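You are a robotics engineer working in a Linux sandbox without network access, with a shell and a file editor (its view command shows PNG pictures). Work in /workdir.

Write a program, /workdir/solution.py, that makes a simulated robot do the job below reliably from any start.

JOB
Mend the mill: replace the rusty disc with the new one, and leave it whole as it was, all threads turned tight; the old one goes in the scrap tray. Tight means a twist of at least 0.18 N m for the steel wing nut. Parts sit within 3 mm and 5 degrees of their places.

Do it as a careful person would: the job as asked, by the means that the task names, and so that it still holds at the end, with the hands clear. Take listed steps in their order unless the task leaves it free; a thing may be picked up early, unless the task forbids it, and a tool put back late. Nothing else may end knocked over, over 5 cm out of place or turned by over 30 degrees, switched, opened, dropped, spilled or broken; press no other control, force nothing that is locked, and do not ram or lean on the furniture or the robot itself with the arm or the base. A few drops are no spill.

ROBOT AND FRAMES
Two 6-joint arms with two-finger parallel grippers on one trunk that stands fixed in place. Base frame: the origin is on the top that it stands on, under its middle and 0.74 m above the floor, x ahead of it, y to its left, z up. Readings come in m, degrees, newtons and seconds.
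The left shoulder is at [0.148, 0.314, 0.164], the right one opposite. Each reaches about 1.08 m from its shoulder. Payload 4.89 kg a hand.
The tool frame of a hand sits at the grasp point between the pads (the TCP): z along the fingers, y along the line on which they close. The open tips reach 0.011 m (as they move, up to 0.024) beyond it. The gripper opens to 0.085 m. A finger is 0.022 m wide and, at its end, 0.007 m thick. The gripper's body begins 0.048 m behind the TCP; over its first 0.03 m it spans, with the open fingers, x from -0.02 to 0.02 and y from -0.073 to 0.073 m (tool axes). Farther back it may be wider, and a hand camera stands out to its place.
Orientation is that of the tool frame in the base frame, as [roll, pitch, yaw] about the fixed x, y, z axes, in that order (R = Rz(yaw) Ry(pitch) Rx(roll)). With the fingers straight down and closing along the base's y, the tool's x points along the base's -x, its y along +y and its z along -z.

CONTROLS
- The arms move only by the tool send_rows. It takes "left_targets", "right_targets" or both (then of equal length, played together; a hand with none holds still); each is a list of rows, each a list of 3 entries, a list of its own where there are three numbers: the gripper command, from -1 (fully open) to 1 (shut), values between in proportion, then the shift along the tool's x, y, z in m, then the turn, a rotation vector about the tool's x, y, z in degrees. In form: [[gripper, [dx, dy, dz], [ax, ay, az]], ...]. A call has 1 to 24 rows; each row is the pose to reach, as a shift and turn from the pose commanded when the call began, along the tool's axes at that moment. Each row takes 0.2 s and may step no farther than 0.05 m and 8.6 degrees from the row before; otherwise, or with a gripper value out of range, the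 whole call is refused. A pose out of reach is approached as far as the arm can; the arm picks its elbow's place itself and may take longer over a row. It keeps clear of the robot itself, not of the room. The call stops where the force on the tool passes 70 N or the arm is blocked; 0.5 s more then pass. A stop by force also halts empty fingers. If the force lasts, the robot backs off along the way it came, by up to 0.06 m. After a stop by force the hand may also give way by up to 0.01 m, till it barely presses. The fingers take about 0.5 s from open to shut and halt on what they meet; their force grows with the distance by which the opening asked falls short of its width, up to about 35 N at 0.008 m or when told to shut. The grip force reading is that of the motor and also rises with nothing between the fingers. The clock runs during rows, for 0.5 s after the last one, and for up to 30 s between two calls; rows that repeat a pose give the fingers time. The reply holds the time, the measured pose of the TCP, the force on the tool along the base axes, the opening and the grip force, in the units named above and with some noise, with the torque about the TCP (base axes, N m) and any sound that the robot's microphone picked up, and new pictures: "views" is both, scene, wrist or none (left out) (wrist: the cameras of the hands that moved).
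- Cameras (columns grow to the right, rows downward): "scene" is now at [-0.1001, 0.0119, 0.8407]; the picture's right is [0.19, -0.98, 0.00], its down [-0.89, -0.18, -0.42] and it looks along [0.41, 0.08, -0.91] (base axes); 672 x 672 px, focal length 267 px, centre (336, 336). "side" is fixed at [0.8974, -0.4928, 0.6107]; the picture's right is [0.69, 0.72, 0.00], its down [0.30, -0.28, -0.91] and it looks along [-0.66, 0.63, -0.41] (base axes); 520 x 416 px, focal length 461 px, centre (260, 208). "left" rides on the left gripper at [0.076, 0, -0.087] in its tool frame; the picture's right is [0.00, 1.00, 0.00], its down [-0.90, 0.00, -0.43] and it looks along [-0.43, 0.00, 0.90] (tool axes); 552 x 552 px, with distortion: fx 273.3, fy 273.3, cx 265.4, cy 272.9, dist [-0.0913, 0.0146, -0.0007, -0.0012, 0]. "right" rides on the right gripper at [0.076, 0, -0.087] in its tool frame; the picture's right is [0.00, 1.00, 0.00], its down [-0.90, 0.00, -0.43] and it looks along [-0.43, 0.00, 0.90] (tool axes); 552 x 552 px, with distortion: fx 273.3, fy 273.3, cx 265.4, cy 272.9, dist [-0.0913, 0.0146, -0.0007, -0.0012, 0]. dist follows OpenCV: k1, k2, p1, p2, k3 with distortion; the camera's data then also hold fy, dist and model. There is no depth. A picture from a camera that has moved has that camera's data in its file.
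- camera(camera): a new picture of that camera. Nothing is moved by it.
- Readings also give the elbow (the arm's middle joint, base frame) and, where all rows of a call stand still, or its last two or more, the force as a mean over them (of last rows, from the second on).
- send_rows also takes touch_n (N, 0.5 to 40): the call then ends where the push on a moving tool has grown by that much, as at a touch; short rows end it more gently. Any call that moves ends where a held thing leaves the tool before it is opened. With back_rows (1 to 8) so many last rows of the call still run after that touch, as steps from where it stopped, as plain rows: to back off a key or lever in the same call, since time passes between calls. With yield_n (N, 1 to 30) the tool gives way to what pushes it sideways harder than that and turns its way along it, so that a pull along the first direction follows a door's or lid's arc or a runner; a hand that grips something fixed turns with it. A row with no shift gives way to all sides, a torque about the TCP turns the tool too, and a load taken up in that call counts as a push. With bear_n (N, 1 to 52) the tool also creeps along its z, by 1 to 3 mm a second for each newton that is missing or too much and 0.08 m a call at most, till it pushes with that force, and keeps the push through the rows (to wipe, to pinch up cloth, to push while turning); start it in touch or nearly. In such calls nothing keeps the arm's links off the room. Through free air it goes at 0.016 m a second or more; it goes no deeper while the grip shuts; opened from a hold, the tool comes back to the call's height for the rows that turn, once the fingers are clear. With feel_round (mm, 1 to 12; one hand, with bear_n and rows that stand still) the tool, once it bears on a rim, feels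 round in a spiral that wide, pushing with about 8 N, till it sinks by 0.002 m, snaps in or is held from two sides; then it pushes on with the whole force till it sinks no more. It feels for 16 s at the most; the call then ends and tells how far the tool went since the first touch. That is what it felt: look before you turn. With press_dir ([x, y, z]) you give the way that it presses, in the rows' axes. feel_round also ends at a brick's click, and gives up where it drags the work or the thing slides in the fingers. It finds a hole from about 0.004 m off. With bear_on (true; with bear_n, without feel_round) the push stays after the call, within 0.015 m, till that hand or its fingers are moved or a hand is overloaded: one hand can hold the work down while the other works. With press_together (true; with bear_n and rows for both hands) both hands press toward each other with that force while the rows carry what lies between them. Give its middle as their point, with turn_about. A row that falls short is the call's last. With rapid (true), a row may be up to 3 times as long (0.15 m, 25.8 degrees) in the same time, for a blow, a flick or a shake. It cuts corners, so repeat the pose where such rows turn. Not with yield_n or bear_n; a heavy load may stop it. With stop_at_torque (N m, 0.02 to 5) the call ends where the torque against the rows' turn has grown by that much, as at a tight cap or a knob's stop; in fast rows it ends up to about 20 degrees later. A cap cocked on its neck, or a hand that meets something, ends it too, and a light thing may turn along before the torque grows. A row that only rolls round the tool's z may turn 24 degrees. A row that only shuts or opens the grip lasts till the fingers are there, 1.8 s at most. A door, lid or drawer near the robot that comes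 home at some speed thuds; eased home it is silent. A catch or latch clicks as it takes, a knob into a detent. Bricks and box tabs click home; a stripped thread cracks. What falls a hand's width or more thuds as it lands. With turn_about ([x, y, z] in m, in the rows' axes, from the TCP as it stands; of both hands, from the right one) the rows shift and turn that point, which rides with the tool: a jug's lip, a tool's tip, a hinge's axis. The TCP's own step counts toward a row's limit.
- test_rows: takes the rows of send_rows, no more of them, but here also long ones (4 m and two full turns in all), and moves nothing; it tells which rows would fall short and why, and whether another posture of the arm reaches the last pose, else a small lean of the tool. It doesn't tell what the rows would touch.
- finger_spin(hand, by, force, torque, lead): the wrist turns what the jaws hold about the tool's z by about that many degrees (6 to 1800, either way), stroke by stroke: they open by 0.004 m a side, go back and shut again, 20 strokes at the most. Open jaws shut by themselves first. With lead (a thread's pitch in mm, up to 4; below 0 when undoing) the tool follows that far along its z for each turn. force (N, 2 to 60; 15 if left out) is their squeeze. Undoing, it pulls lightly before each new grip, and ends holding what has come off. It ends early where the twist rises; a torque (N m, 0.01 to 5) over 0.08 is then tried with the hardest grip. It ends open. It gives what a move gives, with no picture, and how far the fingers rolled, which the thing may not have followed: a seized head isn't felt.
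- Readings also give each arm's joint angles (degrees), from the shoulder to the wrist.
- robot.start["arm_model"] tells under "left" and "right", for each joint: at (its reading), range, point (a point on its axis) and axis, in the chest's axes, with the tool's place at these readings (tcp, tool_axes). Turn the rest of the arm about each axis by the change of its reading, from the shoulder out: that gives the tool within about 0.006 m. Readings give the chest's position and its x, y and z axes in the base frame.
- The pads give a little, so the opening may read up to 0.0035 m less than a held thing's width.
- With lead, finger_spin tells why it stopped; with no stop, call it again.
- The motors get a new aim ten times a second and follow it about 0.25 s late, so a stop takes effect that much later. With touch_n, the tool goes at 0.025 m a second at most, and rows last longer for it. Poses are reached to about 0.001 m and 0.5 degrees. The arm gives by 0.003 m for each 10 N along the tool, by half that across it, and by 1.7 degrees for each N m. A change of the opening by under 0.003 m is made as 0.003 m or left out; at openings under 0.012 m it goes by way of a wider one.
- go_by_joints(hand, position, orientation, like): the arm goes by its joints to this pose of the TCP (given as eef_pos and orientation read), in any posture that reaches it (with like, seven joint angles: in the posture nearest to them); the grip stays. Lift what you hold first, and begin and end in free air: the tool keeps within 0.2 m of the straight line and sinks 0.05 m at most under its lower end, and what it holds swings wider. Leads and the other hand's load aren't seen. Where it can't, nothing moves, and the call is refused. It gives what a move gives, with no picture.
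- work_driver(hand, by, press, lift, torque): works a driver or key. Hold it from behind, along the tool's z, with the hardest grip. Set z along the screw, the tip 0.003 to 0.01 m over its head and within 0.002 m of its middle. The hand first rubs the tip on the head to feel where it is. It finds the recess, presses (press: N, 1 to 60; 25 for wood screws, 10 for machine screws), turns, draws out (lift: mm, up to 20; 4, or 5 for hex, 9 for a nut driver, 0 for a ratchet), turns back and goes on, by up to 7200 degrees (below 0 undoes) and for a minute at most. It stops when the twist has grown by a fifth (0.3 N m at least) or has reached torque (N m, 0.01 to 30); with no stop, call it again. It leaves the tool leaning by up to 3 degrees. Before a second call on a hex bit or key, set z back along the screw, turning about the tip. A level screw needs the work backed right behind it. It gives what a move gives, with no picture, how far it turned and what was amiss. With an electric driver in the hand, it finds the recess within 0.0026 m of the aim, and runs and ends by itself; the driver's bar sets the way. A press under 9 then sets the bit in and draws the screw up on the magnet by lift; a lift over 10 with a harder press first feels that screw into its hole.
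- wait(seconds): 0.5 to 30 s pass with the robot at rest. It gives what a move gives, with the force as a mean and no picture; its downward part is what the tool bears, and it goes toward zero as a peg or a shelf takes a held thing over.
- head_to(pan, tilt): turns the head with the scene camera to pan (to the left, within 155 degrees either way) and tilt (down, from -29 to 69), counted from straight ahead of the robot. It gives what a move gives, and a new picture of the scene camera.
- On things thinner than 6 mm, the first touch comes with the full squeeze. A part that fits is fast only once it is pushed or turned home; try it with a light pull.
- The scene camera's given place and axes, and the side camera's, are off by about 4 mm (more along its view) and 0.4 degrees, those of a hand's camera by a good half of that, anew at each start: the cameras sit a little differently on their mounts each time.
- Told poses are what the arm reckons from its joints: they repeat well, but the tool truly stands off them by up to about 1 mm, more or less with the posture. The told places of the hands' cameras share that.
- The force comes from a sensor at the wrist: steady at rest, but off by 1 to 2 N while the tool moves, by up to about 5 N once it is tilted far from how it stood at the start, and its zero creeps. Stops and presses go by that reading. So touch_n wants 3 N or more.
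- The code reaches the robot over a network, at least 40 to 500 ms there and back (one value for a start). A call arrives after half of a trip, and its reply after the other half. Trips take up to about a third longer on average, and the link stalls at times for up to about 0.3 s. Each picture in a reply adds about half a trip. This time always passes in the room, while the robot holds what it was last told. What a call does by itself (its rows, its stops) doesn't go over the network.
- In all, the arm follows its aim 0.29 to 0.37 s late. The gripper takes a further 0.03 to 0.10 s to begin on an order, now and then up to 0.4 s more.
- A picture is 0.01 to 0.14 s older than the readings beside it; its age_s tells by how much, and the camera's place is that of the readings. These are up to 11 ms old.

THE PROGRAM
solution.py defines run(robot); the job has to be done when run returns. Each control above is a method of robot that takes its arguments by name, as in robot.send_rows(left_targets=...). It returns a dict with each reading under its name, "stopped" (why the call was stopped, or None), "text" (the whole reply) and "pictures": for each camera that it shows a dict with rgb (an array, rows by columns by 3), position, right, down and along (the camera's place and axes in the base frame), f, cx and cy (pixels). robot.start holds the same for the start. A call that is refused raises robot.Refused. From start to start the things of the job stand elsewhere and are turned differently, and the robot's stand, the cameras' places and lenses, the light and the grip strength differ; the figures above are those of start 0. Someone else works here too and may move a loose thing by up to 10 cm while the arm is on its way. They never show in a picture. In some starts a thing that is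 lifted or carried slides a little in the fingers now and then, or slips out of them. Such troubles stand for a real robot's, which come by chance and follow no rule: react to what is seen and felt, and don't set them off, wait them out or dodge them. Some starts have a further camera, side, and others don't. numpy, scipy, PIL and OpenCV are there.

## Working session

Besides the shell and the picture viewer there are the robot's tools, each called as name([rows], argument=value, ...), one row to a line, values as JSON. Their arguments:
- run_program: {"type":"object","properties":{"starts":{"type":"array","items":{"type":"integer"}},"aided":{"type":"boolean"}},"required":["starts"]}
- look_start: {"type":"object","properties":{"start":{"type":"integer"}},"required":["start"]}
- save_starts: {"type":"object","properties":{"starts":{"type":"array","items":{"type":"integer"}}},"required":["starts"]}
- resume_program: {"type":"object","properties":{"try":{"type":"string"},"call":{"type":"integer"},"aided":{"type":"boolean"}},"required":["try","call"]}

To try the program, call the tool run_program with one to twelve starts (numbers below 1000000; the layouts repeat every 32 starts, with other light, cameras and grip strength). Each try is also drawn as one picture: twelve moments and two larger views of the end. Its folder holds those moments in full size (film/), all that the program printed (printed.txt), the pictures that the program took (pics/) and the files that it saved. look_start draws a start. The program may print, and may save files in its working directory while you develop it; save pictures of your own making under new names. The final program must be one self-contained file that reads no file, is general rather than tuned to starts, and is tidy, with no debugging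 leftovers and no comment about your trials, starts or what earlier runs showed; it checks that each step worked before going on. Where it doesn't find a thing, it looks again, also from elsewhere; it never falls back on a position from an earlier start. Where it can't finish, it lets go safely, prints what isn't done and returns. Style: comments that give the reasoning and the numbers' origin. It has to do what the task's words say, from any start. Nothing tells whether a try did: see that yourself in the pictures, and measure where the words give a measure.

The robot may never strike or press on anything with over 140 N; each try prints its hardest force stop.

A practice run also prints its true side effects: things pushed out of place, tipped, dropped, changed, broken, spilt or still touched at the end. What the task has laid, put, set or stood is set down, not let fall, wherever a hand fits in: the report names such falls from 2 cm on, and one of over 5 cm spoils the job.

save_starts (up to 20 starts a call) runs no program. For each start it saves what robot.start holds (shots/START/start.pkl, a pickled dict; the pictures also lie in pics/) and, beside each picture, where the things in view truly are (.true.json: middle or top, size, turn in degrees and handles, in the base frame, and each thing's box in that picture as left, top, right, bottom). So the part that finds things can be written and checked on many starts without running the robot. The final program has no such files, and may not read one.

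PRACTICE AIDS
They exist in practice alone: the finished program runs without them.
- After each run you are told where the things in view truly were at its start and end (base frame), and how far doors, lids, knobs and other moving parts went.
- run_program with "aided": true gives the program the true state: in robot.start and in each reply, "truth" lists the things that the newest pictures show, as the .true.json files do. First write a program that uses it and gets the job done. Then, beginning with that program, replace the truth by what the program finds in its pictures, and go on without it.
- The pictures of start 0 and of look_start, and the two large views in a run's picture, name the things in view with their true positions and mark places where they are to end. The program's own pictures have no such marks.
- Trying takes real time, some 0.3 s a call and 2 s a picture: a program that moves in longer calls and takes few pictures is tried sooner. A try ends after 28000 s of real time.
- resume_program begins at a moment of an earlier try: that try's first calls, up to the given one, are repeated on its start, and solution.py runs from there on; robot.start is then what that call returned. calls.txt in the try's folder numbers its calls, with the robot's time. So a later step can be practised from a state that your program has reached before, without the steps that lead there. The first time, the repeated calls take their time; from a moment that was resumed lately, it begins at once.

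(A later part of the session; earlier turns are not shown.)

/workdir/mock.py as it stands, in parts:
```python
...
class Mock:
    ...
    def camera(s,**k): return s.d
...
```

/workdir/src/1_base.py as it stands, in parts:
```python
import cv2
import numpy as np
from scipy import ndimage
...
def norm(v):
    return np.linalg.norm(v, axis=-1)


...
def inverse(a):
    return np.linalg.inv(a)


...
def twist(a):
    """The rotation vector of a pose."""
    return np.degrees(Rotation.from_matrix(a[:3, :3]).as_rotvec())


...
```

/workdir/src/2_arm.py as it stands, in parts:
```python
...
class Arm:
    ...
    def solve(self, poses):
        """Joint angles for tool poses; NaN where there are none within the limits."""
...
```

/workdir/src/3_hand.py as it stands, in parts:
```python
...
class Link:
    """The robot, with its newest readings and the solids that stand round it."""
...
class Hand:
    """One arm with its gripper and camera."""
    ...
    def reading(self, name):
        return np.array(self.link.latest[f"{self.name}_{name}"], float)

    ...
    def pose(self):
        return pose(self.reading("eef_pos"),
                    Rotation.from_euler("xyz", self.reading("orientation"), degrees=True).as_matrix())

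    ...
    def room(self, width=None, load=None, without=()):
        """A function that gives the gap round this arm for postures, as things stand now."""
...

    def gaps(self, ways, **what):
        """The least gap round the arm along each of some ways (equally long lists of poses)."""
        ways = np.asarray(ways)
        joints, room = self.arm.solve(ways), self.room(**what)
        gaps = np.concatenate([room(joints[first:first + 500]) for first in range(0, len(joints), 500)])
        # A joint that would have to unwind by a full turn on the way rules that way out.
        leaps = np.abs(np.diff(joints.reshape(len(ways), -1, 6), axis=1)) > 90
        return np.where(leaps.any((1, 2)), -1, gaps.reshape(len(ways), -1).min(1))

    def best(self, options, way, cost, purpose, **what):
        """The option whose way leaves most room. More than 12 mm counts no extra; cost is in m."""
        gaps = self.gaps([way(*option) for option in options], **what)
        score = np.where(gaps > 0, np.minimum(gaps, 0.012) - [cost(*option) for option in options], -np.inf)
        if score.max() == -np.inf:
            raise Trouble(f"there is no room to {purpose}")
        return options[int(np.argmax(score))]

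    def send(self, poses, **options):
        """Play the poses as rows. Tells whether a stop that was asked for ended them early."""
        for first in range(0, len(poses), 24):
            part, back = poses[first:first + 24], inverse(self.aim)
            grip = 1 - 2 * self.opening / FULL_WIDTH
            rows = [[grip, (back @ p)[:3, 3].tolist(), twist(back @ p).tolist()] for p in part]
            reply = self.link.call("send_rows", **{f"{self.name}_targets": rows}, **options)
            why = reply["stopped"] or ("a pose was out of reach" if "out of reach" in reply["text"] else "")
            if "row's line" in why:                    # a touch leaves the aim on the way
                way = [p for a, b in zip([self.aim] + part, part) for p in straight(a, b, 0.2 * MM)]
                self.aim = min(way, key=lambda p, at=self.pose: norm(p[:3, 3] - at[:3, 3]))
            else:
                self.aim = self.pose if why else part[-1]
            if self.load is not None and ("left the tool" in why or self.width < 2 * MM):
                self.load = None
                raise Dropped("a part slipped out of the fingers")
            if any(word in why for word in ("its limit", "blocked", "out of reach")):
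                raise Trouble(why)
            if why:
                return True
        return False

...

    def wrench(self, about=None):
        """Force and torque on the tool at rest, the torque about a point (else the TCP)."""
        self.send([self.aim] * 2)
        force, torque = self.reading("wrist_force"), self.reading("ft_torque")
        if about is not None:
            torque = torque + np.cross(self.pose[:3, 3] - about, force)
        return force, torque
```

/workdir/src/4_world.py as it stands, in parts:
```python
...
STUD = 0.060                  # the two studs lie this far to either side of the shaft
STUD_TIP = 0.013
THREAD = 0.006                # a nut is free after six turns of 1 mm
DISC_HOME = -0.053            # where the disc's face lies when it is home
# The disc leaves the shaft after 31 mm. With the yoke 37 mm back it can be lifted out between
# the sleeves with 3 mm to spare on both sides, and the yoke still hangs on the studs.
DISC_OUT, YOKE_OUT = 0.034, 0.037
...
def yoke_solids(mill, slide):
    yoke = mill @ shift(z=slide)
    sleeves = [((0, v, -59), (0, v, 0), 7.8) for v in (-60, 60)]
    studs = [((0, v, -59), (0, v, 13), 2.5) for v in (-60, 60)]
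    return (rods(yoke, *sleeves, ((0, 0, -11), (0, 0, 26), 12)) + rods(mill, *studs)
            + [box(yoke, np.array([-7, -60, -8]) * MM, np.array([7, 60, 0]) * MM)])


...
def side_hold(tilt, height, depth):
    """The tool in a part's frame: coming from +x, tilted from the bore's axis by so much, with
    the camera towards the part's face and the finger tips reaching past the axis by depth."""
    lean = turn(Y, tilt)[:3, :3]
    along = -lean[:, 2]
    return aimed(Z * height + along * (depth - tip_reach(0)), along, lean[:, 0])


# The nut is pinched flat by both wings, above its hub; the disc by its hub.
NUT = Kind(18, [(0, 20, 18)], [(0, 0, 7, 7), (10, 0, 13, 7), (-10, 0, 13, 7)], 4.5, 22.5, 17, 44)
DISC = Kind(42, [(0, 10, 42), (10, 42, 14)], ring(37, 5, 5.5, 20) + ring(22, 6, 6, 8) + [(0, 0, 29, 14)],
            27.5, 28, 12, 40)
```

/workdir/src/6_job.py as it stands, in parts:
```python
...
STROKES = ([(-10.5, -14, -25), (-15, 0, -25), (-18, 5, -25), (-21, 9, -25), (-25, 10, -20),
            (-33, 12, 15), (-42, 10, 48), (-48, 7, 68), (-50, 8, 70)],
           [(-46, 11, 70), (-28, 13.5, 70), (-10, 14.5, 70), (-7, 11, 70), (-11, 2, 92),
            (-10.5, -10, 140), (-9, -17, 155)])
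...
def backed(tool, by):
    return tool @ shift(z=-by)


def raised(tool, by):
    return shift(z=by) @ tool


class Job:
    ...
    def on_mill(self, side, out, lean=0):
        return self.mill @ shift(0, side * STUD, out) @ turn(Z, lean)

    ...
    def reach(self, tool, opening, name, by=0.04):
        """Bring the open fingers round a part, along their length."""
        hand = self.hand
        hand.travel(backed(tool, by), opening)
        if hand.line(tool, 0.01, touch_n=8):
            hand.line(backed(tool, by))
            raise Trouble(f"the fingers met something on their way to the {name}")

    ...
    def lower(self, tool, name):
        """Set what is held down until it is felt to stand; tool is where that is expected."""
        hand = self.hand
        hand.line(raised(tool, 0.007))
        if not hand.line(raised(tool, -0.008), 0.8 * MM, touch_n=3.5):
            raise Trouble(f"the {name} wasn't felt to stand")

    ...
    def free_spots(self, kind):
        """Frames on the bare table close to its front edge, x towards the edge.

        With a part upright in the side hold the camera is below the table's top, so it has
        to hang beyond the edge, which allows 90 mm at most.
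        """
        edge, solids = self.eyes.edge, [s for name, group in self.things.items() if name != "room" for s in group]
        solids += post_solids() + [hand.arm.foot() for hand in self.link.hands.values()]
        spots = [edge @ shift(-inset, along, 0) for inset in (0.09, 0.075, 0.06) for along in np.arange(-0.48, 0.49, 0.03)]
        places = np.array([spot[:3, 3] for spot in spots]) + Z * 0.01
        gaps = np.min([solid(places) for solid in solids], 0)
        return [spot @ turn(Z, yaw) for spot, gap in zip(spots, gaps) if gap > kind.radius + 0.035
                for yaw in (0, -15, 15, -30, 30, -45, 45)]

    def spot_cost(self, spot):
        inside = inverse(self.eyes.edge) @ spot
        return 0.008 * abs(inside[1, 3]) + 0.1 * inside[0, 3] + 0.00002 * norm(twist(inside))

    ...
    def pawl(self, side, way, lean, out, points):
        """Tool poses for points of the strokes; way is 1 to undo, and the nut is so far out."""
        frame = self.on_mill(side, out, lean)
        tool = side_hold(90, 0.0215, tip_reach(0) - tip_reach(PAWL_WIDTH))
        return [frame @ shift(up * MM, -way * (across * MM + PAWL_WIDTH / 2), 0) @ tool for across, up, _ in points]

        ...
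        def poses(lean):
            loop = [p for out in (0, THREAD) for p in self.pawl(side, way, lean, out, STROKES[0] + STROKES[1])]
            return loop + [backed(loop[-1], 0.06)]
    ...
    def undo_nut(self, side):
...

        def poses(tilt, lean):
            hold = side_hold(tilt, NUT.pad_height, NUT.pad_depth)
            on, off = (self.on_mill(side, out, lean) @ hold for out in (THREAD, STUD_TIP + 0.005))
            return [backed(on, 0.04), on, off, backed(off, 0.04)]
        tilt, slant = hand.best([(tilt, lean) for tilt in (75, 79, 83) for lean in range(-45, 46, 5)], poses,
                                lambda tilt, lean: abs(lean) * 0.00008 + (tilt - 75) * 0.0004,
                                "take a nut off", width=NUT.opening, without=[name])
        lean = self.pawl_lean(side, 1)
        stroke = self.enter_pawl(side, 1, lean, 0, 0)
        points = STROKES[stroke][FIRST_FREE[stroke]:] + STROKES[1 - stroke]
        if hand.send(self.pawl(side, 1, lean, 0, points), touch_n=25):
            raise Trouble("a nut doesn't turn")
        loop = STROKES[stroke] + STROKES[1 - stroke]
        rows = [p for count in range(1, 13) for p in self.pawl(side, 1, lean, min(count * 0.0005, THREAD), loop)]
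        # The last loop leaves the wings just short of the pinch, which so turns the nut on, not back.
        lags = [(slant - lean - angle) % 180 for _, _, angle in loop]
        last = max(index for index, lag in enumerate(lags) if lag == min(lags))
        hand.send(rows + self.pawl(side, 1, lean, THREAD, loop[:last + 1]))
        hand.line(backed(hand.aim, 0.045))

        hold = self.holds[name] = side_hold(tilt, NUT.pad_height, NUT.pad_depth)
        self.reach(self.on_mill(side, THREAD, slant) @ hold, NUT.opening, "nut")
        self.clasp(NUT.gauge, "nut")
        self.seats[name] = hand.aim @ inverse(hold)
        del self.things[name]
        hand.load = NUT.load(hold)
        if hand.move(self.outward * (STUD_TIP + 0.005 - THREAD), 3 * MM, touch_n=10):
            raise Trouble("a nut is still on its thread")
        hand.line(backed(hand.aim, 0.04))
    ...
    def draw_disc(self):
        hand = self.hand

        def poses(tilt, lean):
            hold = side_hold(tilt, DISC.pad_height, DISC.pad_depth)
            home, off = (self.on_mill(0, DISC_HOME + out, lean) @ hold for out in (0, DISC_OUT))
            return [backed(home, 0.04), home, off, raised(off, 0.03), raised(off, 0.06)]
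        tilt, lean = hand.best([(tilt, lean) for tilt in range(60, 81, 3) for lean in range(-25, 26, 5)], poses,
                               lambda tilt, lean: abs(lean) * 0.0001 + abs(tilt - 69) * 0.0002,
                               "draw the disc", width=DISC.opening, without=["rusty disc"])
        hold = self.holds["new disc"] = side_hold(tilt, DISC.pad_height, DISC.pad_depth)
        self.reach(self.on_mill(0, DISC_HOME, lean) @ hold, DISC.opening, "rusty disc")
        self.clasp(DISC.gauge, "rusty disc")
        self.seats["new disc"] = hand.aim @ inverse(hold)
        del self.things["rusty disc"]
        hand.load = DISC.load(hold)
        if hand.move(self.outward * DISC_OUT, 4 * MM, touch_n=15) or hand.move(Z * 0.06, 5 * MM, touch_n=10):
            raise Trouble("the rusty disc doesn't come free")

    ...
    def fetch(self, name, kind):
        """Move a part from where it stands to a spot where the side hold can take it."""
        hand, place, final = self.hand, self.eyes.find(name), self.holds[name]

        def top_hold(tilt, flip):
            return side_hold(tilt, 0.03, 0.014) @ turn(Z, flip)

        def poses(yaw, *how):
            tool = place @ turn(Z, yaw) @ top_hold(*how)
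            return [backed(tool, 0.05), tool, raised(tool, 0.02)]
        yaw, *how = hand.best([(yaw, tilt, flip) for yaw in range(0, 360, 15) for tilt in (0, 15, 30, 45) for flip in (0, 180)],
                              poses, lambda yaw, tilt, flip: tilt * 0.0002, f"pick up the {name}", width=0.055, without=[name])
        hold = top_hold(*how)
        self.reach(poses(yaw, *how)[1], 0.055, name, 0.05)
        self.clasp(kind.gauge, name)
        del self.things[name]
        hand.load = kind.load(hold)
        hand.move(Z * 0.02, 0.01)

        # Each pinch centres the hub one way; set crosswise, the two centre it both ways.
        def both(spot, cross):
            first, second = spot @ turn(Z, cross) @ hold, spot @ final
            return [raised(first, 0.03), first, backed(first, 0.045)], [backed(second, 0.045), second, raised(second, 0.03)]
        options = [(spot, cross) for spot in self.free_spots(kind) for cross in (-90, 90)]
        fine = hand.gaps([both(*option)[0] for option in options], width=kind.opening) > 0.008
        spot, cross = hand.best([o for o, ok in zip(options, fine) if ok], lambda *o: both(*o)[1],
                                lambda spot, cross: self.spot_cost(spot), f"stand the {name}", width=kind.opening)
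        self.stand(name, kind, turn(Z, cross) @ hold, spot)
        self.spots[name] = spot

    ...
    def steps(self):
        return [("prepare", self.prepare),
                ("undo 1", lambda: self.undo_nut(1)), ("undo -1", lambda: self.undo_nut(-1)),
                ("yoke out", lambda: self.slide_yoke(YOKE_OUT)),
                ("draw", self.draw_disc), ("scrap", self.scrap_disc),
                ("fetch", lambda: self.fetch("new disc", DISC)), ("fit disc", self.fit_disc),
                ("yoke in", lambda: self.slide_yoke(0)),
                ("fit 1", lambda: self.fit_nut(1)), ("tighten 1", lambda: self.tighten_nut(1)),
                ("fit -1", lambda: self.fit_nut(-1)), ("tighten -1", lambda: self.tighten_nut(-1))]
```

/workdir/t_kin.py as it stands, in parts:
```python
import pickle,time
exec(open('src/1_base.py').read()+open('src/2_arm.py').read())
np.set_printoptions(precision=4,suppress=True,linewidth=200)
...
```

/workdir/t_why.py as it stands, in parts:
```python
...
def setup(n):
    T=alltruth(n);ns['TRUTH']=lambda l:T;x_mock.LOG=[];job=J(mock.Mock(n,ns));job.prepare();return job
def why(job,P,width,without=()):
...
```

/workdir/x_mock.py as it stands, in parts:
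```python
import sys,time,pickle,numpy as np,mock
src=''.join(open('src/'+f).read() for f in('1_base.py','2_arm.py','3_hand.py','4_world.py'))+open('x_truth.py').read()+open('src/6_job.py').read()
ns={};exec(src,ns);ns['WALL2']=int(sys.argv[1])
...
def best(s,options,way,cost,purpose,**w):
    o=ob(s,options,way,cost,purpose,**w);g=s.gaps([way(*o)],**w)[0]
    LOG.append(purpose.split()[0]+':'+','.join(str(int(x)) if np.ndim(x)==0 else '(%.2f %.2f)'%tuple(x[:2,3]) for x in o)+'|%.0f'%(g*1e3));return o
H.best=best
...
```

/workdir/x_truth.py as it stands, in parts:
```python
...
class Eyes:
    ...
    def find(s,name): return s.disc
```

```bash
cd /workdir && python3 - <<'EOF'
s=open('src/3_hand.py').read()
a=s.index("    def gaps(self");b=s.index("    def best(self")
s=s[:a]+'''    def gaps(self, ways, width=None, without=()):
        """The least gap round the arm along each of some ways (equally long lists of poses).

        width is the fingers' opening: one for all poses of a way, or one for each.
        """
        joints = self.arm.solve(ways).reshape(len(ways), -1, 6)
        # A joint that would have to unwind by a full turn on the way rules that way out.
        gaps = np.where((np.abs(np.diff(joints, axis=1)) > 90).any((1, 2)), -1.0, 1.0)
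        for step, opening in enumerate(np.broadcast_to(width, joints.shape[1])):
            left = gaps > 0
            gaps[left] = np.minimum(gaps[left], self.room(opening, without=without)(joints[left, step]))
        return gaps

'''+s[b:]
open('src/3_hand.py','w').write(s)
s=open('src/6_job.py').read()
s=s.replace("np.arange(-0.48, 0.49, 0.03)","np.arange(-0.5, 0.51, 0.02)").replace("kind.radius + 0.035","kind.radius + 0.025").replace("(0, -15, 15, -30, 30, -45, 45)","(0, -15, 15, -30, 30)")
s=s.replace('''        inside = inverse(self.eyes.edge) @ spot
        return 0.008 * abs(inside[1, 3]) + 0.1 * inside[0, 3] + 0.00002 * norm(twist(inside))''','''        """Spots are filled from the robot's middle outwards, and as far from the edge as can be."""
        return 0.03 * abs(spot[1, 3]) + 0.1 * (inverse(self.eyes.edge) @ spot)[0, 3]''')
s=s.replace('''        def poses(tilt, lean):
            hold = side_hold(tilt, NUT.pad_height, NUT.pad_depth)
            on, off = (self.on_mill(side, out, lean) @ hold for out in (THREAD, STUD_TIP + 0.005))
            return [backed(on, 0.04), on, off, backed(off, 0.04)]
        tilt, slant = hand.best([(tilt, lean) for tilt in (75, 79, 83) for lean in range(-45, 46, 5)], poses,
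                                lambda tilt, lean: abs(lean) * 0.00008 + (tilt - 75) * 0.0004,
                                "take a nut off", width=NUT.opening, without=[name])
''','''        def poses(tilt, lean, depth):
            hold = side_hold(tilt, NUT.pad_height, depth)
            on, off = (self.on_mill(side, out, lean) @ hold for out in (THREAD, NUT_OFF))
            return [backed(on, 0.04), on, off, backed(off, 0.04)]
        options = list(product((75, 79, 83), range(-45, 46, 5), (0.017, 0.012, 0.007)))
        tilt, slant, depth = hand.best(options, poses,
                                       lambda tilt, lean, depth: abs(lean) * 0.00008 + tilt * 0.0004 - depth * 0.4,
                                       "take a nut off", width=[NUT.opening] * 2 + [NUT.gauge] * 2, without=[name])
''').replace("self.holds[name] = side_hold(tilt, NUT.pad_height, NUT.pad_depth)","self.holds[name] = side_hold(tilt, NUT.pad_height, depth)").replace("STUD_TIP + 0.005","NUT_OFF")
s=s.replace('''        lags = [(slant - lean - angle) % 180 for _, _, angle in loop]
        last = max(index for index, lag in enumerate(lags) if lag == min(lags))
        hand.send(rows + self.pawl(side, 1, lean, THREAD, loop[:last + 1]))
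''','''        angles = [angle + 180 * (stroke and index >= len(STROKES[1])) for index, (_, _, angle) in enumerate(loop)]
        end = angles[0] + (slant - lean - 10 - angles[0]) % 180
        points = [point for point, angle in zip(loop, angles) if angle <= end]
        points.append([np.interp(end, angles, values) for values in zip(*loop)])
        hand.send(rows + self.pawl(side, 1, lean, THREAD, points))
''')
open('src/6_job.py','w').write(s)
s=open('src/4_world.py').read()
s=s.replace("STUD_TIP = 0.013\nTHREAD = 0.006                # a nut is free after six turns of 1 mm\n","THREAD = 0.006                # a nut is free after six turns of 1 mm\nNUT_OFF = 0.016               # and 3 mm clear of its stud's tip when it is this far out\n").replace("4.5, 22.5, 17, 44)","4.5, 22.5, 17, 32)")
open('src/4_world.py','w').write(s)
s=open('src/1_base.py').read()
s=s.replace("import cv2\n","from itertools import product\n\nimport cv2\n")
open('src/1_base.py','w').write(s)
s=open('x_mock.py').read()
s=s.replace("str(int(x)) if","str(int(x if abs(x)>=1 else x*1e3)) if")
open('x_mock.py','w').write(s)
EOF
export OMP_NUM_THREADS=1; (python3 x_mock.py 0 $(seq 0 2 31) >/tmp/o1 & python3 x_mock.py 0 $(seq 1 2 31) > /tmp/o2; wait); cat /tmp/o1 /tmp/o2 | sed 's/park:[^ ]* [^ ]* //; s/ turn:[^ ]*//g; s/ slide:[^ ]*//g'
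```

```text
0 0.1 t 329 cpu 6 take:75,0,17|14 stand:(0.21 0.00)|8 take:75,0,17|14 stand:(0.21 0.08)|8 draw:72,0|5 reach:240,15|15 pick:15,45,0|12 stand:(0.23 0.20),-90|15
2 -0.1 t 333 cpu 26 take:79,-20,7|10 stand:(-0.01 -0.10)|11 take:75,0,17|14 stand:(-0.03 -0.16)|8 draw:72,0|5 reach:210,15|12 pick:180,45,180|8 stand:(-0.01 -0.28),-90|15
4 no truth ['new disc', 'mill yoke', 'rusty disc', 'nix scrap', 'hand mill crank']
1 0.0 t 349 cpu 23 take:75,30,17|14 stand:(-0.01 -0.10)|8 take:75,-10,17|12 stand:(-0.01 -0.18)|8 draw:75,-20|3 reach:230,25|14 pick:15,15,0|18 stand:(-0.01 -0.28),-90|15Traceback (most recent call last):
  File "/workdir/x_mock.py", line 28, in <module>
    try: f()
         ~^^
  File "<string>", line 947, in <lambda>
  File "<string>", line 924, in fetch
  File "/workdir/x_mock.py", line 12, in best
    o=ob(s,options,way,cost,purpose,**w);g=s.gaps([way(*o)],**w)[0]
  File "<string>", line 410, in best
  File "<string>", line 400, in gaps
ValueError: cannot reshape array of size 0 into shape (0,newaxis,6)
Traceback (most recent call last):
  File "/workdir/x_mock.py", line 28, in <module>
    try: f()
         ~^^
  File "<string>", line 947, in <lambda>
  File "<string>", line 924, in fetch
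  File "/workdir/x_mock.py", line 12, in best
    o=ob(s,options,way,cost,purpose,**w);g=s.gaps([way(*o)],**w)[0]
  File "<string>", line 410, in best
  File "<string>", line 400, in gaps
ValueError: cannot reshape array of size 0 into shape (0,newaxis,6)
```

```bash
cd /workdir && python3 - <<'EOF'
s=open('src/3_hand.py').read()
s=s.replace("joints = self.arm.solve(ways).reshape(len(ways), -1, 6)","if not len(ways):\n            return np.zeros(0)\n        joints = self.arm.solve(ways).reshape(len(ways), -1, 6)").replace("if score.max() == -np.inf:","if not (gaps > 0).any():")
open('src/3_hand.py','w').write(s)
s=open('src/6_job.py').read()
s=s.replace("width=kind.opening) > 0.008","width=kind.opening) > 0.004")
open('src/6_job.py','w').write(s)
s=open('x_mock.py').read()
s=s.replace("    return T\n","    T.setdefault('leaflet',{'centre':[.4,.25,0],'yaw':90});T.setdefault('nix scrap',{'top':[.08,.22,0],'yaw':90})\n    return T\n")
open('x_mock.py','w').write(s)
EOF
export OMP_NUM_THREADS=1; (python3 x_mock.py 0 $(seq 4 2 31) >/tmp/o1 & python3 x_mock.py 0 $(seq 3 2 31) > /tmp/o2; wait); cat /tmp/o1 /tmp/o2 | sed 's/park:[^ ]* [^ ]* //; s/ turn:[^ ]*//g; s/ slide:[^ ]*//g'
```

```text
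4 -0.1 t 224 cpu 7 take:79,-20,7|10 stand:(-0.01 -0.10)|11 take:75,0,17|14 stand:(-0.01 -0.18)|8 draw:72,0|5 reach:250,15|15 pick:60,0,0|16 
   FAIL fetch: there is no room to stand the new disc
6 0.0 t 220 cpu 8 take:75,30,17|14 stand:(-0.01 -0.10)|8 take:75,-10,17|12 stand:(-0.01 -0.18)|8 draw:75,-20|3 reach:150,25|16 pick:0,0,0|20 
   FAIL fetch: there is no room to stand the new disc
8 -0.1 t 223 cpu 5 take:79,-20,7|10 stand:(-0.01 -0.10)|11 take:75,0,17|14 stand:(-0.01 -0.18)|8 draw:72,0|5 reach:280,15|15 pick:0,0,180|20 
   FAIL fetch: there is no room to stand the new disc
10 0.0 t 227 cpu 9 take:75,30,17|14 stand:(-0.01 -0.10)|8 take:75,-10,17|12 stand:(-0.01 -0.18)|8 draw:75,-20|3 reach:250,30|12 pick:285,0,0|10 
   FAIL fetch: there is no room to stand the new disc
12 -0.1 t 329 cpu 10 take:79,-20,7|10 stand:(-0.01 -0.10)|11 take:75,0,17|14 stand:(-0.01 -0.18)|8 draw:72,0|5 reach:240,15|15 pick:0,15,180|17 stand:(-0.03 -0.28),-90|15
14 -0.1 t 222 cpu 5 take:79,-20,7|10 stand:(-0.01 -0.10)|11 take:75,0,17|14 stand:(-0.01 -0.18)|8 draw:72,0|5 reach:240,15|15 pick:60,0,180|13 
   FAIL fetch: there is no room to stand the new disc
16 0.1 t 238 cpu 16 take:75,10,17|14 stand:(-0.01 -0.10)|8 take:83,25,7|5 stand:(-0.01 -0.18)|8 draw:75,15|3 reach:270,15|7 pick:0,0,0|20 
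   FAIL fetch: there is no room to stand the new disc
18 0.0 t 328 cpu 16 take:75,30,17|14 stand:(-0.01 -0.10)|8 take:75,-10,17|12 stand:(-0.01 -0.18)|8 draw:75,-20|3 reach:240,20|20 pick:60,15,0|17 stand:(-0.01 -0.28),-90|15
20 -0.05 t 229 cpu 8 take:75,45,7|3 stand:(-0.01 -0.11)|11 take:75,0,17|14 stand:(-0.01 -0.19)|8 draw:72,0|5 reach:240,15|15 pick:0,0,180|19 
   FAIL fetch: there is no room to stand the new disc
22 0.0 t 337 cpu 18 take:75,30,17|14 stand:(-0.01 -0.20)|8 take:75,-10,17|12 stand:(-0.01 -0.28)|8 draw:75,-20|3 reach:70,20|18 pick:30,0,180|12 stand:(-0.04 -0.12),-90|15
24 0.0 t 225 cpu 7 take:75,30,17|14 stand:(-0.01 -0.10)|8 take:75,-10,17|12 stand:(-0.01 -0.18)|8 draw:75,-20|3 reach:280,20|23 pick:0,0,0|20 
   FAIL fetch: there is no room to stand the new disc
26 0.0 t 227 cpu 10 take:75,30,17|14 stand:(-0.01 -0.10)|8 take:75,-10,17|12 stand:(-0.01 -0.18)|8 draw:75,-20|3 reach:270,20|14 pick:0,0,0|12 
   FAIL fetch: there is no room to stand the new disc
28 0.0 t 223 cpu 8 take:75,30,17|14 stand:(-0.01 -0.10)|8 take:75,-10,17|12 stand:(-0.01 -0.18)|8 draw:75,-20|3 reach:260,20|12 pick:0,0,0|20 
   FAIL fetch: there is no room to stand the new disc
30 0.0 t 229 cpu 13 take:75,30,17|14 stand:(-0.03 -0.10)|8 take:75,-10,17|12 stand:(-0.01 -0.18)|8 draw:75,-20|3 reach:240,20|17 pick:60,0,180|20 
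   FAIL fetch: there is no room to stand the new disc
3 0.1 t 248 cpu 14 take:75,10,17|14 stand:(-0.01 -0.10)|8 take:83,25,7|5 stand:(-0.01 -0.18)|8 draw:75,15|3 reach:220,25|11 pick:0,0,0|16 
   FAIL fetch: there is no room to stand the new disc
5 0.0 t 228 cpu 9 take:75,30,17|14 stand:(-0.01 -0.10)|8 take:75,-10,17|12 stand:(-0.01 -0.18)|8 draw:75,-20|3 reach:240,20|15 pick:75,0,180|18 
   FAIL fetch: there is no room to stand the new disc
7 0.0 t 225 cpu 8 take:75,30,17|14 stand:(-0.01 -0.10)|8 take:75,-10,17|12 stand:(-0.01 -0.18)|8 draw:75,-20|3 reach:230,25|14 pick:0,0,0|13 
   FAIL fetch: there is no room to stand the new disc
9 0.0 t 226 cpu 8 take:75,30,17|14 stand:(-0.01 -0.10)|8 take:75,-10,17|12 stand:(-0.01 -0.18)|8 draw:75,-20|3 reach:280,30|13 pick:0,0,0|20 
   FAIL fetch: there is no room to stand the new disc
11 0.0 t 228 cpu 9 take:75,30,17|14 stand:(-0.03 -0.10)|8 take:75,-10,17|12 stand:(-0.01 -0.24)|8 draw:75,-20|3 reach:250,20|23 pick:0,0,0|20 
   FAIL fetch: there is no room to stand the new disc
13 0.1 t 233 cpu 13 take:75,10,17|14 stand:(-0.01 -0.10)|8 take:83,25,7|5 stand:(-0.01 -0.18)|8 draw:75,15|3 reach:210,25|13 pick:0,0,0|15 
   FAIL fetch: there is no room to stand the new disc
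15 0.0 t 223 cpu 8 take:75,30,17|14 stand:(-0.01 -0.10)|8 take:75,-10,17|12 stand:(-0.01 -0.18)|8 draw:75,-20|3 reach:260,20|18 pick:0,0,0|20 
   FAIL fetch: there is no room to stand the new disc
17 -0.05 t 226 cpu 8 take:75,45,7|3 stand:(-0.01 -0.11)|11 take:75,0,17|14 stand:(-0.01 -0.19)|8 draw:72,0|5 reach:150,20|14 pick:0,0,0|17 
   FAIL fetch: there is no room to stand the new disc
19 0.05 t 349 cpu 19 take:75,20,17|14 stand:(-0.01 -0.21)|8 take:75,-45,7|3 stand:(-0.01 -0.29)|11 draw:75,-15|0 reach:230,15|8 pick:45,0,0|14 stand:(-0.04 -0.11),90|14
21 0.0 t 224 cpu 10 take:75,30,17|14 stand:(-0.01 -0.10)|8 take:75,-10,17|12 stand:(-0.01 -0.18)|8 draw:75,-20|3 reach:240,20|20 pick:75,0,180|14 
   FAIL fetch: there is no room to stand the new disc
23 0.0 t 338 cpu 18 take:75,30,17|14 stand:(-0.01 -0.10)|8 take:75,-10,17|12 stand:(-0.01 -0.18)|8 draw:75,-20|3 reach:260,20|23 pick:0,15,0|18 stand:(-0.01 -0.28),-90|15
25 0.0 t 228 cpu 8 take:75,30,17|14 stand:(-0.01 -0.10)|8 take:75,-10,17|12 stand:(-0.01 -0.18)|8 draw:75,-20|3 reach:260,20|19 pick:0,0,0|20 
   FAIL fetch: there is no room to stand the new disc
27 0.0 t 227 cpu 8 take:75,30,17|14 stand:(-0.01 -0.10)|8 take:75,-10,17|12 stand:(-0.01 -0.18)|8 draw:75,-20|3 reach:250,20|23 pick:0,0,0|20 
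   FAIL fetch: there is no room to stand the new disc
29 0.1 t 235 cpu 11 take:75,10,17|14 stand:(-0.01 -0.10)|8 take:83,25,7|5 stand:(-0.01 -0.18)|8 draw:75,15|3 reach:270,25|17 pick:75,0,180|13 
   FAIL fetch: there is no room to stand the new disc
31 0.0 t 223 cpu 8 take:75,30,17|14 stand:(-0.01 -0.10)|8 take:75,-10,17|12 stand:(-0.01 -0.18)|8 draw:75,-20|3 reach:250,20|15 pick:75,0,180|17 
   FAIL fetch: there is no room to stand the new disc
```

```bash
cd /workdir && cat > t.py <<'EOF'
from t_why import *
for n in (19,1,3):
  job=setup(n);job.things['yoke']=yoke_solids(job.mill,.037);print('layout',n)
  for k in('nut 1','nut -1','rusty disc'): del job.things[k]
  for tilt in(70,75,80):
   for lean in (-25,-20,-15,0,15,20,25):
    hold=side_hold(tilt,.028,.012);home,off=(job.on_mill(0,-.053+o,lean)@hold for o in(0,.034))
    r=[why(job,p,w) for p,w in((backed(home,.04),.04),(home,.04),(off,.0275),(raised(off,.06),.0275))]
    if all(not x.startswith('IK') and int(x.split()[1])>-8 for x in r): print(tilt,lean,r)
EOF
python3 t.py
```

```text
layout 19
70 25 ['yoke1 16', 'yoke1 -1', 'post2 -7', 'post2 4']
75 -25 ['yoke0 17', 'yoke0 0', 'post2 -4', 'post2 10']
75 -20 ['yoke0 21', 'yoke0 5', 'post2 -2', 'post2 11']
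75 -15 ['yoke0 25', 'mill0 3', 'post2 0', 'post2 14']
75 0 ['post2 21', 'mill0 1', 'post2 -7', 'post2 6']
75 20 ['yoke1 21', 'yoke1 5', 'post2 -4', 'post2 9']
75 25 ['yoke1 17', 'yoke1 0', 'yoke5 1', 'post2 20']
80 -25 ['yoke0 17', 'mill0 0', 'yoke5 3', 'post2 20']
80 -20 ['yoke0 22', 'mill0 -5', 'yoke5 6', 'post2 22']
80 20 ['yoke1 22', 'mill0 -5', 'yoke5 6', 'post2 27']
80 25 ['yoke1 17', 'mill0 0', 'yoke5 3', 'yoke2 32']
layout 1
70 -25 ['yoke0 16', 'yoke0 -1', 'post2 -1', 'post2 11']
70 -20 ['yoke0 20', 'yoke0 4', 'post2 -3', 'post2 10']
70 -15 ['post2 24', 'yoke0 8', 'post2 -6', 'post2 7']
75 -25 ['yoke0 17', 'yoke0 0', 'yoke5 1', 'post2 18']
75 -20 ['yoke0 21', 'yoke0 5', 'post2 3', 'post2 16']
75 -15 ['yoke0 25', 'mill0 3', 'post2 2', 'post2 15']
75 0 ['mill4 25', 'mill0 1', 'post2 -1', 'post2 12']
75 15 ['post2 19', 'mill0 3', 'post2 -6', 'post2 8']
80 -25 ['yoke0 17', 'mill0 0', 'yoke5 3', 'post2 24']
80 -20 ['yoke0 22', 'mill0 -5', 'post1 6', 'post2 22']
80 20 ['yoke1 22', 'mill0 -5', 'post1 6', 'post2 22']
80 25 ['yoke1 17', 'mill0 0', 'yoke5 3', 'post2 23']
layout 3
70 15 ['post2 19', 'yoke1 8', 'post2 -4', 'post2 5']
70 20 ['yoke1 20', 'yoke1 4', 'yoke5 2', 'post2 23']
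70 25 ['yoke1 16', 'yoke1 -1', 'yoke5 -1', 'yoke2 31']
75 -25 ['yoke0 17', 'yoke0 0', 'post2 -3', 'post2 9']
75 15 ['yoke1 25', 'mill0 3', 'yoke5 6', 'post2 20']
75 20 ['yoke1 21', 'yoke1 5', 'yoke5 4', 'yoke2 33']
75 25 ['yoke1 17', 'yoke1 0', 'yoke5 1', 'yoke2 31']
80 -25 ['yoke0 17', 'mill0 0', 'yoke5 3', 'post2 29']
80 -20 ['yoke0 22', 'mill0 -5', 'yoke5 6', 'post2 27']
80 20 ['yoke1 22', 'mill0 -5', 'yoke5 6', 'yoke2 33']
80 25 ['yoke1 17', 'mill0 0', 'yoke5 3', 'yoke2 32']
```

```bash
cd /workdir && python3 - <<'EOF'
s=open('src/6_job.py').read()
a=s.index("        def poses(tilt, lean):\n            hold = side_hold(tilt, DISC");b=s.index("        self.reach(self.on_mill(0, DISC_HOME, lean)")
s=s[:a]+'''        def poses(tilt, lean, depth):
            hold = side_hold(tilt, DISC.pad_height, depth)
            home, off = (self.on_mill(0, DISC_HOME + out, lean) @ hold for out in (0, DISC_OUT))
            return [backed(home, 0.04), home, off, raised(off, 0.03), raised(off, 0.06)]
        options = list(product(range(66, 79, 2), range(-24, 25, 4), (0.013, 0.009)))
        tilt, lean, depth = hand.best(options, poses,
                                      lambda tilt, lean, depth: abs(lean) * 0.0001 + tilt * 0.0002 - depth * 0.4,
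                                      "draw the disc", width=[DISC.opening] * 2 + [DISC.gauge] * 3, without=["rusty disc"])
        hold = self.holds["new disc"] = side_hold(tilt, DISC.pad_height, depth)
'''+s[b:]
s=s.replace("hand, place, final = self.hand, self.eyes.find(name), self.holds[name]","hand, place = self.hand, self.eyes.find(name)\n        final = self.holds.get(name, side_hold(78, kind.pad_height, kind.pad_depth))")
s=s.replace('''                ("fetch", lambda: self.fetch("new disc", DISC)), ("fit disc"''','''                ("fit disc"''').replace('''("prepare", self.prepare),''','''("prepare", self.prepare), ("fetch", lambda: self.fetch("new disc", DISC)),''')
open('src/6_job.py','w').write(s)
s=open('src/4_world.py').read()
s=s.replace("27.5, 28, 12, 40)","27.5, 26.5, 13, 40)")
open('src/4_world.py','w').write(s)
EOF
export OMP_NUM_THREADS=1; (python3 x_mock.py 0 $(seq 0 2 31) >/tmp/o1 & python3 x_mock.py 0 $(seq 1 2 31) > /tmp/o2; wait); cat /tmp/o1 /tmp/o2 | sed 's/park:[^ ]* [^ ]* //; s/ turn:[^ ]*//g; s/ slide:[^ ]*//g; s/stand://g'
```

```text
0 0.1 t 321 cpu 5 pick:15,30,0|9 (0.21 0.04),-90|12 take:75,0,17|14 (0.23 0.14)|8 take:75,0,17|14 (0.21 -0.26)|8 draw:66,0,13|6 reach:250,10|12
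2 -0.1 t 332 cpu 20 pick:180,30,0|13 (-0.01 -0.22),-90|12 take:79,-20,7|10 (-0.01 -0.10)|11 take:75,0,17|14 (-0.01 -0.32)|8 draw:66,0,13|6 reach:210,10|11
4 -0.1 t 336 cpu 15 pick:60,0,0|16 (-0.03 -0.12),90|14 take:79,-20,7|10 (-0.01 -0.22)|11 take:75,0,17|14 (-0.01 -0.30)|8 draw:66,0,13|6 reach:250,10|12
6 0.0 t 341 cpu 21 pick:0,0,0|20 (-0.01 -0.12),90|14 take:75,30,17|14 (-0.01 -0.22)|8 take:75,-10,17|12 (-0.01 -0.30)|8 draw:74,-20,13|3 reach:150,20|10
8 -0.1 t 335 cpu 18 pick:0,0,180|20 (-0.03 -0.12),-90|14 take:79,-20,7|10 (-0.01 -0.22)|11 take:75,0,17|14 (-0.01 -0.30)|8 draw:66,0,13|6 reach:280,10|12
10 0.0 t 336 cpu 19 pick:285,0,0|10 (-0.01 -0.12),90|14 take:75,30,17|14 (-0.01 -0.22)|8 take:75,-10,17|12 (-0.01 -0.30)|8 draw:74,-20,13|3 reach:250,30|14
12 -0.1 t 340 cpu 16 pick:0,15,180|17 (-0.03 -0.12),90|14 take:79,-20,7|10 (-0.01 -0.22)|11 take:75,0,17|14 (-0.01 -0.30)|8 draw:66,0,13|6 reach:250,10|12
14 -0.1 t 335 cpu 14 pick:60,0,180|13 (-0.03 -0.12),-90|14 take:79,-20,7|10 (-0.01 -0.22)|11 take:75,0,17|14 (-0.01 -0.30)|8 draw:66,0,13|6 reach:250,10|12
16 0.1 t 358 cpu 34 pick:0,0,0|20 (-0.01 -0.12),90|14 take:75,10,17|14 (-0.01 -0.22)|8 take:83,25,7|5 (-0.03 -0.28)|8 draw:72,16,13|5 reach:270,15|5
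18 0.0 t 338 cpu 18 pick:60,15,0|17 (-0.01 -0.12),90|14 take:75,30,17|14 (-0.01 -0.22)|8 take:75,-10,17|12 (-0.01 -0.30)|8 draw:74,-20,13|3 reach:240,20|20
20 -0.05 t 343 cpu 22 pick:0,0,180|19 (-0.01 -0.15),-90|14 take:75,45,7|3 (-0.01 -0.25)|11 take:75,0,17|14 (-0.01 -0.33)|8 draw:66,-4,13|6 reach:240,10|12
22 0.0 t 335 cpu 31 pick:15,0,180|12 (-0.01 -0.12),-90|14 take:75,30,17|14 (-0.01 -0.22)|8 take:75,-10,17|12 (-0.01 -0.30)|8 draw:74,-20,13|3 reach:70,20|19
24 0.0 t 333 cpu 20 pick:0,0,0|20 (-0.01 -0.12),90|14 take:75,30,17|14 (-0.01 -0.22)|8 take:75,-10,17|12 (-0.01 -0.30)|8 draw:74,-20,13|3 reach:280,20|23
26 0.0 t 347 cpu 23 pick:0,0,0|12 (-0.01 -0.12),90|14 take:75,30,17|14 (-0.01 -0.22)|8 take:75,-10,17|12 (-0.01 -0.30)|8 draw:74,-20,13|3 reach:270,20|16
28 0.0 t 339 cpu 20 pick:0,0,0|20 (-0.01 -0.12),90|14 take:75,30,17|14 (-0.01 -0.22)|8 take:75,-10,17|12 (-0.01 -0.30)|8 draw:74,-20,13|3 reach:260,20|12
30 0.0 t 332 cpu 20 pick:60,0,180|20 (-0.01 -0.12),-90|14 take:75,30,17|14 (-0.01 -0.22)|8 take:75,-10,17|12 (-0.01 -0.30)|8 draw:74,-20,13|3 reach:240,20|19
1 0.0 t 338 cpu 22 pick:15,15,0|18 (-0.01 -0.12),90|14 take:75,30,17|14 (-0.01 -0.22)|8 take:75,-10,17|12 (-0.01 -0.30)|8 draw:74,-20,13|3 reach:230,25|14
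3 0.1 t 376 cpu 34 pick:0,0,0|16 (-0.01 -0.12),90|14 take:75,10,17|14 (-0.01 -0.22)|8 take:83,25,7|5 (-0.03 -0.28)|8 draw:72,16,13|5 reach:220,25|13
5 0.0 t 333 cpu 19 pick:90,0,180|20 (-0.01 -0.12),-90|14 take:75,30,17|14 (-0.01 -0.22)|8 take:75,-10,17|12 (-0.01 -0.30)|8 draw:74,-20,13|3 reach:240,20|17
7 0.0 t 337 cpu 20 pick:0,0,0|13 (-0.01 -0.12),90|14 take:75,30,17|14 (-0.01 -0.22)|8 take:75,-10,17|12 (-0.01 -0.30)|8 draw:74,-20,13|3 reach:230,15|7
9 0.0 t 338 cpu 21 pick:0,0,0|20 (-0.01 -0.12),90|14 take:75,30,17|14 (-0.01 -0.22)|8 take:75,-10,17|12 (-0.01 -0.30)|8 draw:74,-20,13|3 reach:280,25|10
11 0.0 t 339 cpu 19 pick:0,0,0|18 (-0.01 -0.12),90|14 take:75,30,17|14 (-0.01 -0.22)|8 take:75,-10,17|12 (-0.01 -0.30)|8 draw:74,-20,13|3 reach:250,20|23
13 0.1 t 359 cpu 30 pick:0,0,0|15 (-0.01 -0.12),90|14 take:75,10,17|14 (-0.01 -0.22)|8 take:83,25,7|5 (-0.03 -0.28)|8 draw:72,16,13|5 reach:210,25|19
15 0.0 t 345 cpu 21 pick:0,0,0|20 (-0.01 -0.12),90|14 take:75,30,17|14 (-0.01 -0.22)|8 take:75,-10,17|12 (-0.01 -0.30)|8 draw:74,-20,13|3 reach:260,20|20
17 -0.05 t 346 cpu 17 pick:0,0,0|17 (-0.01 -0.15),-90|14 take:75,45,7|3 (-0.01 -0.25)|11 take:75,0,17|14 (-0.01 -0.33)|8 draw:66,-4,13|6 reach:150,15|15
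19 0.05 t 345 cpu 23 pick:45,0,180|14 (-0.01 -0.13),-90|14 take:75,20,17|14 (-0.01 -0.23)|8 take:75,-45,7|3 (-0.01 -0.31)|11 draw:76,-16,9|3 reach:230,15|5
21 0.0 t 334 cpu 22 pick:90,0,180|12 (-0.01 -0.12),-90|14 take:75,30,17|14 (-0.01 -0.22)|8 take:75,-10,17|12 (-0.01 -0.30)|8 draw:74,-20,13|3 reach:240,20|20
23 0.0 t 334 cpu 20 pick:0,15,0|18 (-0.01 -0.12),90|14 take:75,30,17|14 (-0.01 -0.22)|8 take:75,-10,17|12 (-0.01 -0.30)|8 draw:74,-20,13|3 reach:260,20|23
25 0.0 t 339 cpu 21 pick:0,0,0|20 (-0.01 -0.12),90|14 take:75,30,17|14 (-0.01 -0.22)|8 take:75,-10,17|12 (-0.01 -0.30)|8 draw:74,-20,13|3 reach:260,20|20
27 0.0 t 348 cpu 22 pick:0,0,0|20 (-0.01 -0.12),90|14 take:75,30,17|14 (-0.01 -0.22)|8 take:75,-10,17|12 (-0.01 -0.30)|8 draw:74,-20,13|3 reach:250,20|23
29 0.1 t 354 cpu 31 pick:75,0,180|13 (-0.01 -0.12),-90|14 take:75,10,17|14 (-0.01 -0.22)|8 take:83,25,7|5 (-0.03 -0.28)|8 draw:72,16,13|5 reach:270,20|14
31 0.0 t 335 cpu 20 pick:75,0,180|13 (-0.01 -0.12),-90|14 take:75,30,17|14 (-0.01 -0.22)|8 take:75,-10,17|12 (-0.01 -0.30)|8 draw:74,-20,13|3 reach:250,20|17
```

```bash
cd /workdir && cat > x_log.py <<'EOF'
# development logging (never part of the final file)
import traceback,time
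np.set_printoptions(precision=1,suppress=True,linewidth=200)
def tlist(d):
    t=d.get('truth') or []
    return t.get('things',[]) if isinstance(t,dict) else t
def tshow(d,keys=('nut','disc','yoke')):
    return ' '.join('%s%s/%s/%s'%(x['name'].split()[-1][0] if 'disc' not in x['name'] else x['name'][0].upper(),[round(v*1e3) for v in x['centre']],x.get('tilt'),round(1e3*(x['foot_top_z'][1]-x['foot_top_z'][0]))) for x in tlist(d) if any(k in x['name'] for k in keys)).replace(', ',',')
_call=Link.call
NCALL=[0]
def call(s,control,**k):
    d=_call(s,control,**k);NCALL[0]+=1
    why=d.get('stopped') or ''
    if 'out of reach' in d['text']: why+=str([l for l in d['text'].split('\n') if 'out of reach' in l])
    snd=[l for l in d['text'].split('\n') if 'sound' in l.lower() or 'hear' in l.lower()]
    if why or snd:
        h='left' if 'left_targets' in k else 'right'
        print('    #%d'%NCALL[0],d['time_s'],why.replace('the force on the tool ','').split(';')[0][11:170].replace('changed by as much as was asked','touch'),snd or '',np.array(d[h+'_eef_pos'])*1e3,d[h+'_wrist_force'],d[h+'_width'])
    return d
Link.call=call
def wrap(cls,name):
    f=getattr(cls,name)
    def g(s,*a,**k):
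        r=f(s,*a,**k);d=s.link.latest;h=getattr(s,'hand',None)
        print('  ',name,[x for x in a if isinstance(x,(str,int))],'#%d'%NCALL[0],d['time_s'],'w %.1f'%(h.width*1e3) if h else '',h.reading('wrist_force') if h else '',tshow(d),flush=True);return r
    setattr(cls,name,g)
for n in('clasp','let_go','push_on'): wrap(Job,n)
_best=Hand.best
def best(s,options,way,cost,purpose,**w):
    o=_best(s,options,way,cost,purpose,**w)
    print('   best',purpose,[int(x if abs(x)>=1 else x*1e3) if np.ndim(x)==0 else (x[:3,3]*1e3).round().tolist() for x in o],'gap %.0f'%(s.gaps([way(*o)],**w)[0]*1e3));return o
Hand.best=best
_wr=Hand.wrench
def wrench(s):
    F,T=_wr(s);print('      wrench',np.array(s.pose[:3,3])*1e3,F,(T*100));return F,T
Hand.wrench=wrench
EOF
cat > x_run.py <<'EOF'
WALL2=0
def TRUTH(link):
    T={t['name']:t for t in tlist(link.robot.start) if 'nut' not in t['name']}
    if T['mill yoke']['centre'][0]>0.1: T['leaflet']={'centre':[-.204,-.198,0],'yaw':90}
    T.setdefault('leaflet',{'centre':[.4,.25,0],'yaw':90})
    return T
def run(robot):
    job=Job(robot)
    for name,f in job.steps():
        try: f()
        except Exception as e:
            print('FAIL',name,repr(e));traceback.print_exc(limit=-3);robot.camera(camera='scene');robot.camera(camera=job.hand.name);return
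        print('DONE',name,'#%d'%NCALL[0],job.link.latest['time_s'],tshow(job.link.latest),flush=True)
EOF
python3 - <<'EOF'
s=open('/workdir/src/3_hand.py').read()
a=s.index("    def wrench(self")
s=s[:a]+'''    def wrench(self):
        """Force on the tool and torque about the TCP, as a mean while it stands still."""
        self.send([self.aim] * 3)
        return self.reading("wrist_force"), self.reading("ft_torque")


'''
open('/workdir/src/3_hand.py','w').write(s)
EOF
./build.sh src/1_base.py src/2_arm.py src/3_hand.py src/4_world.py x_truth.py src/6_job.py x_log.py x_run.py
```

```text
1002 solution.py
```

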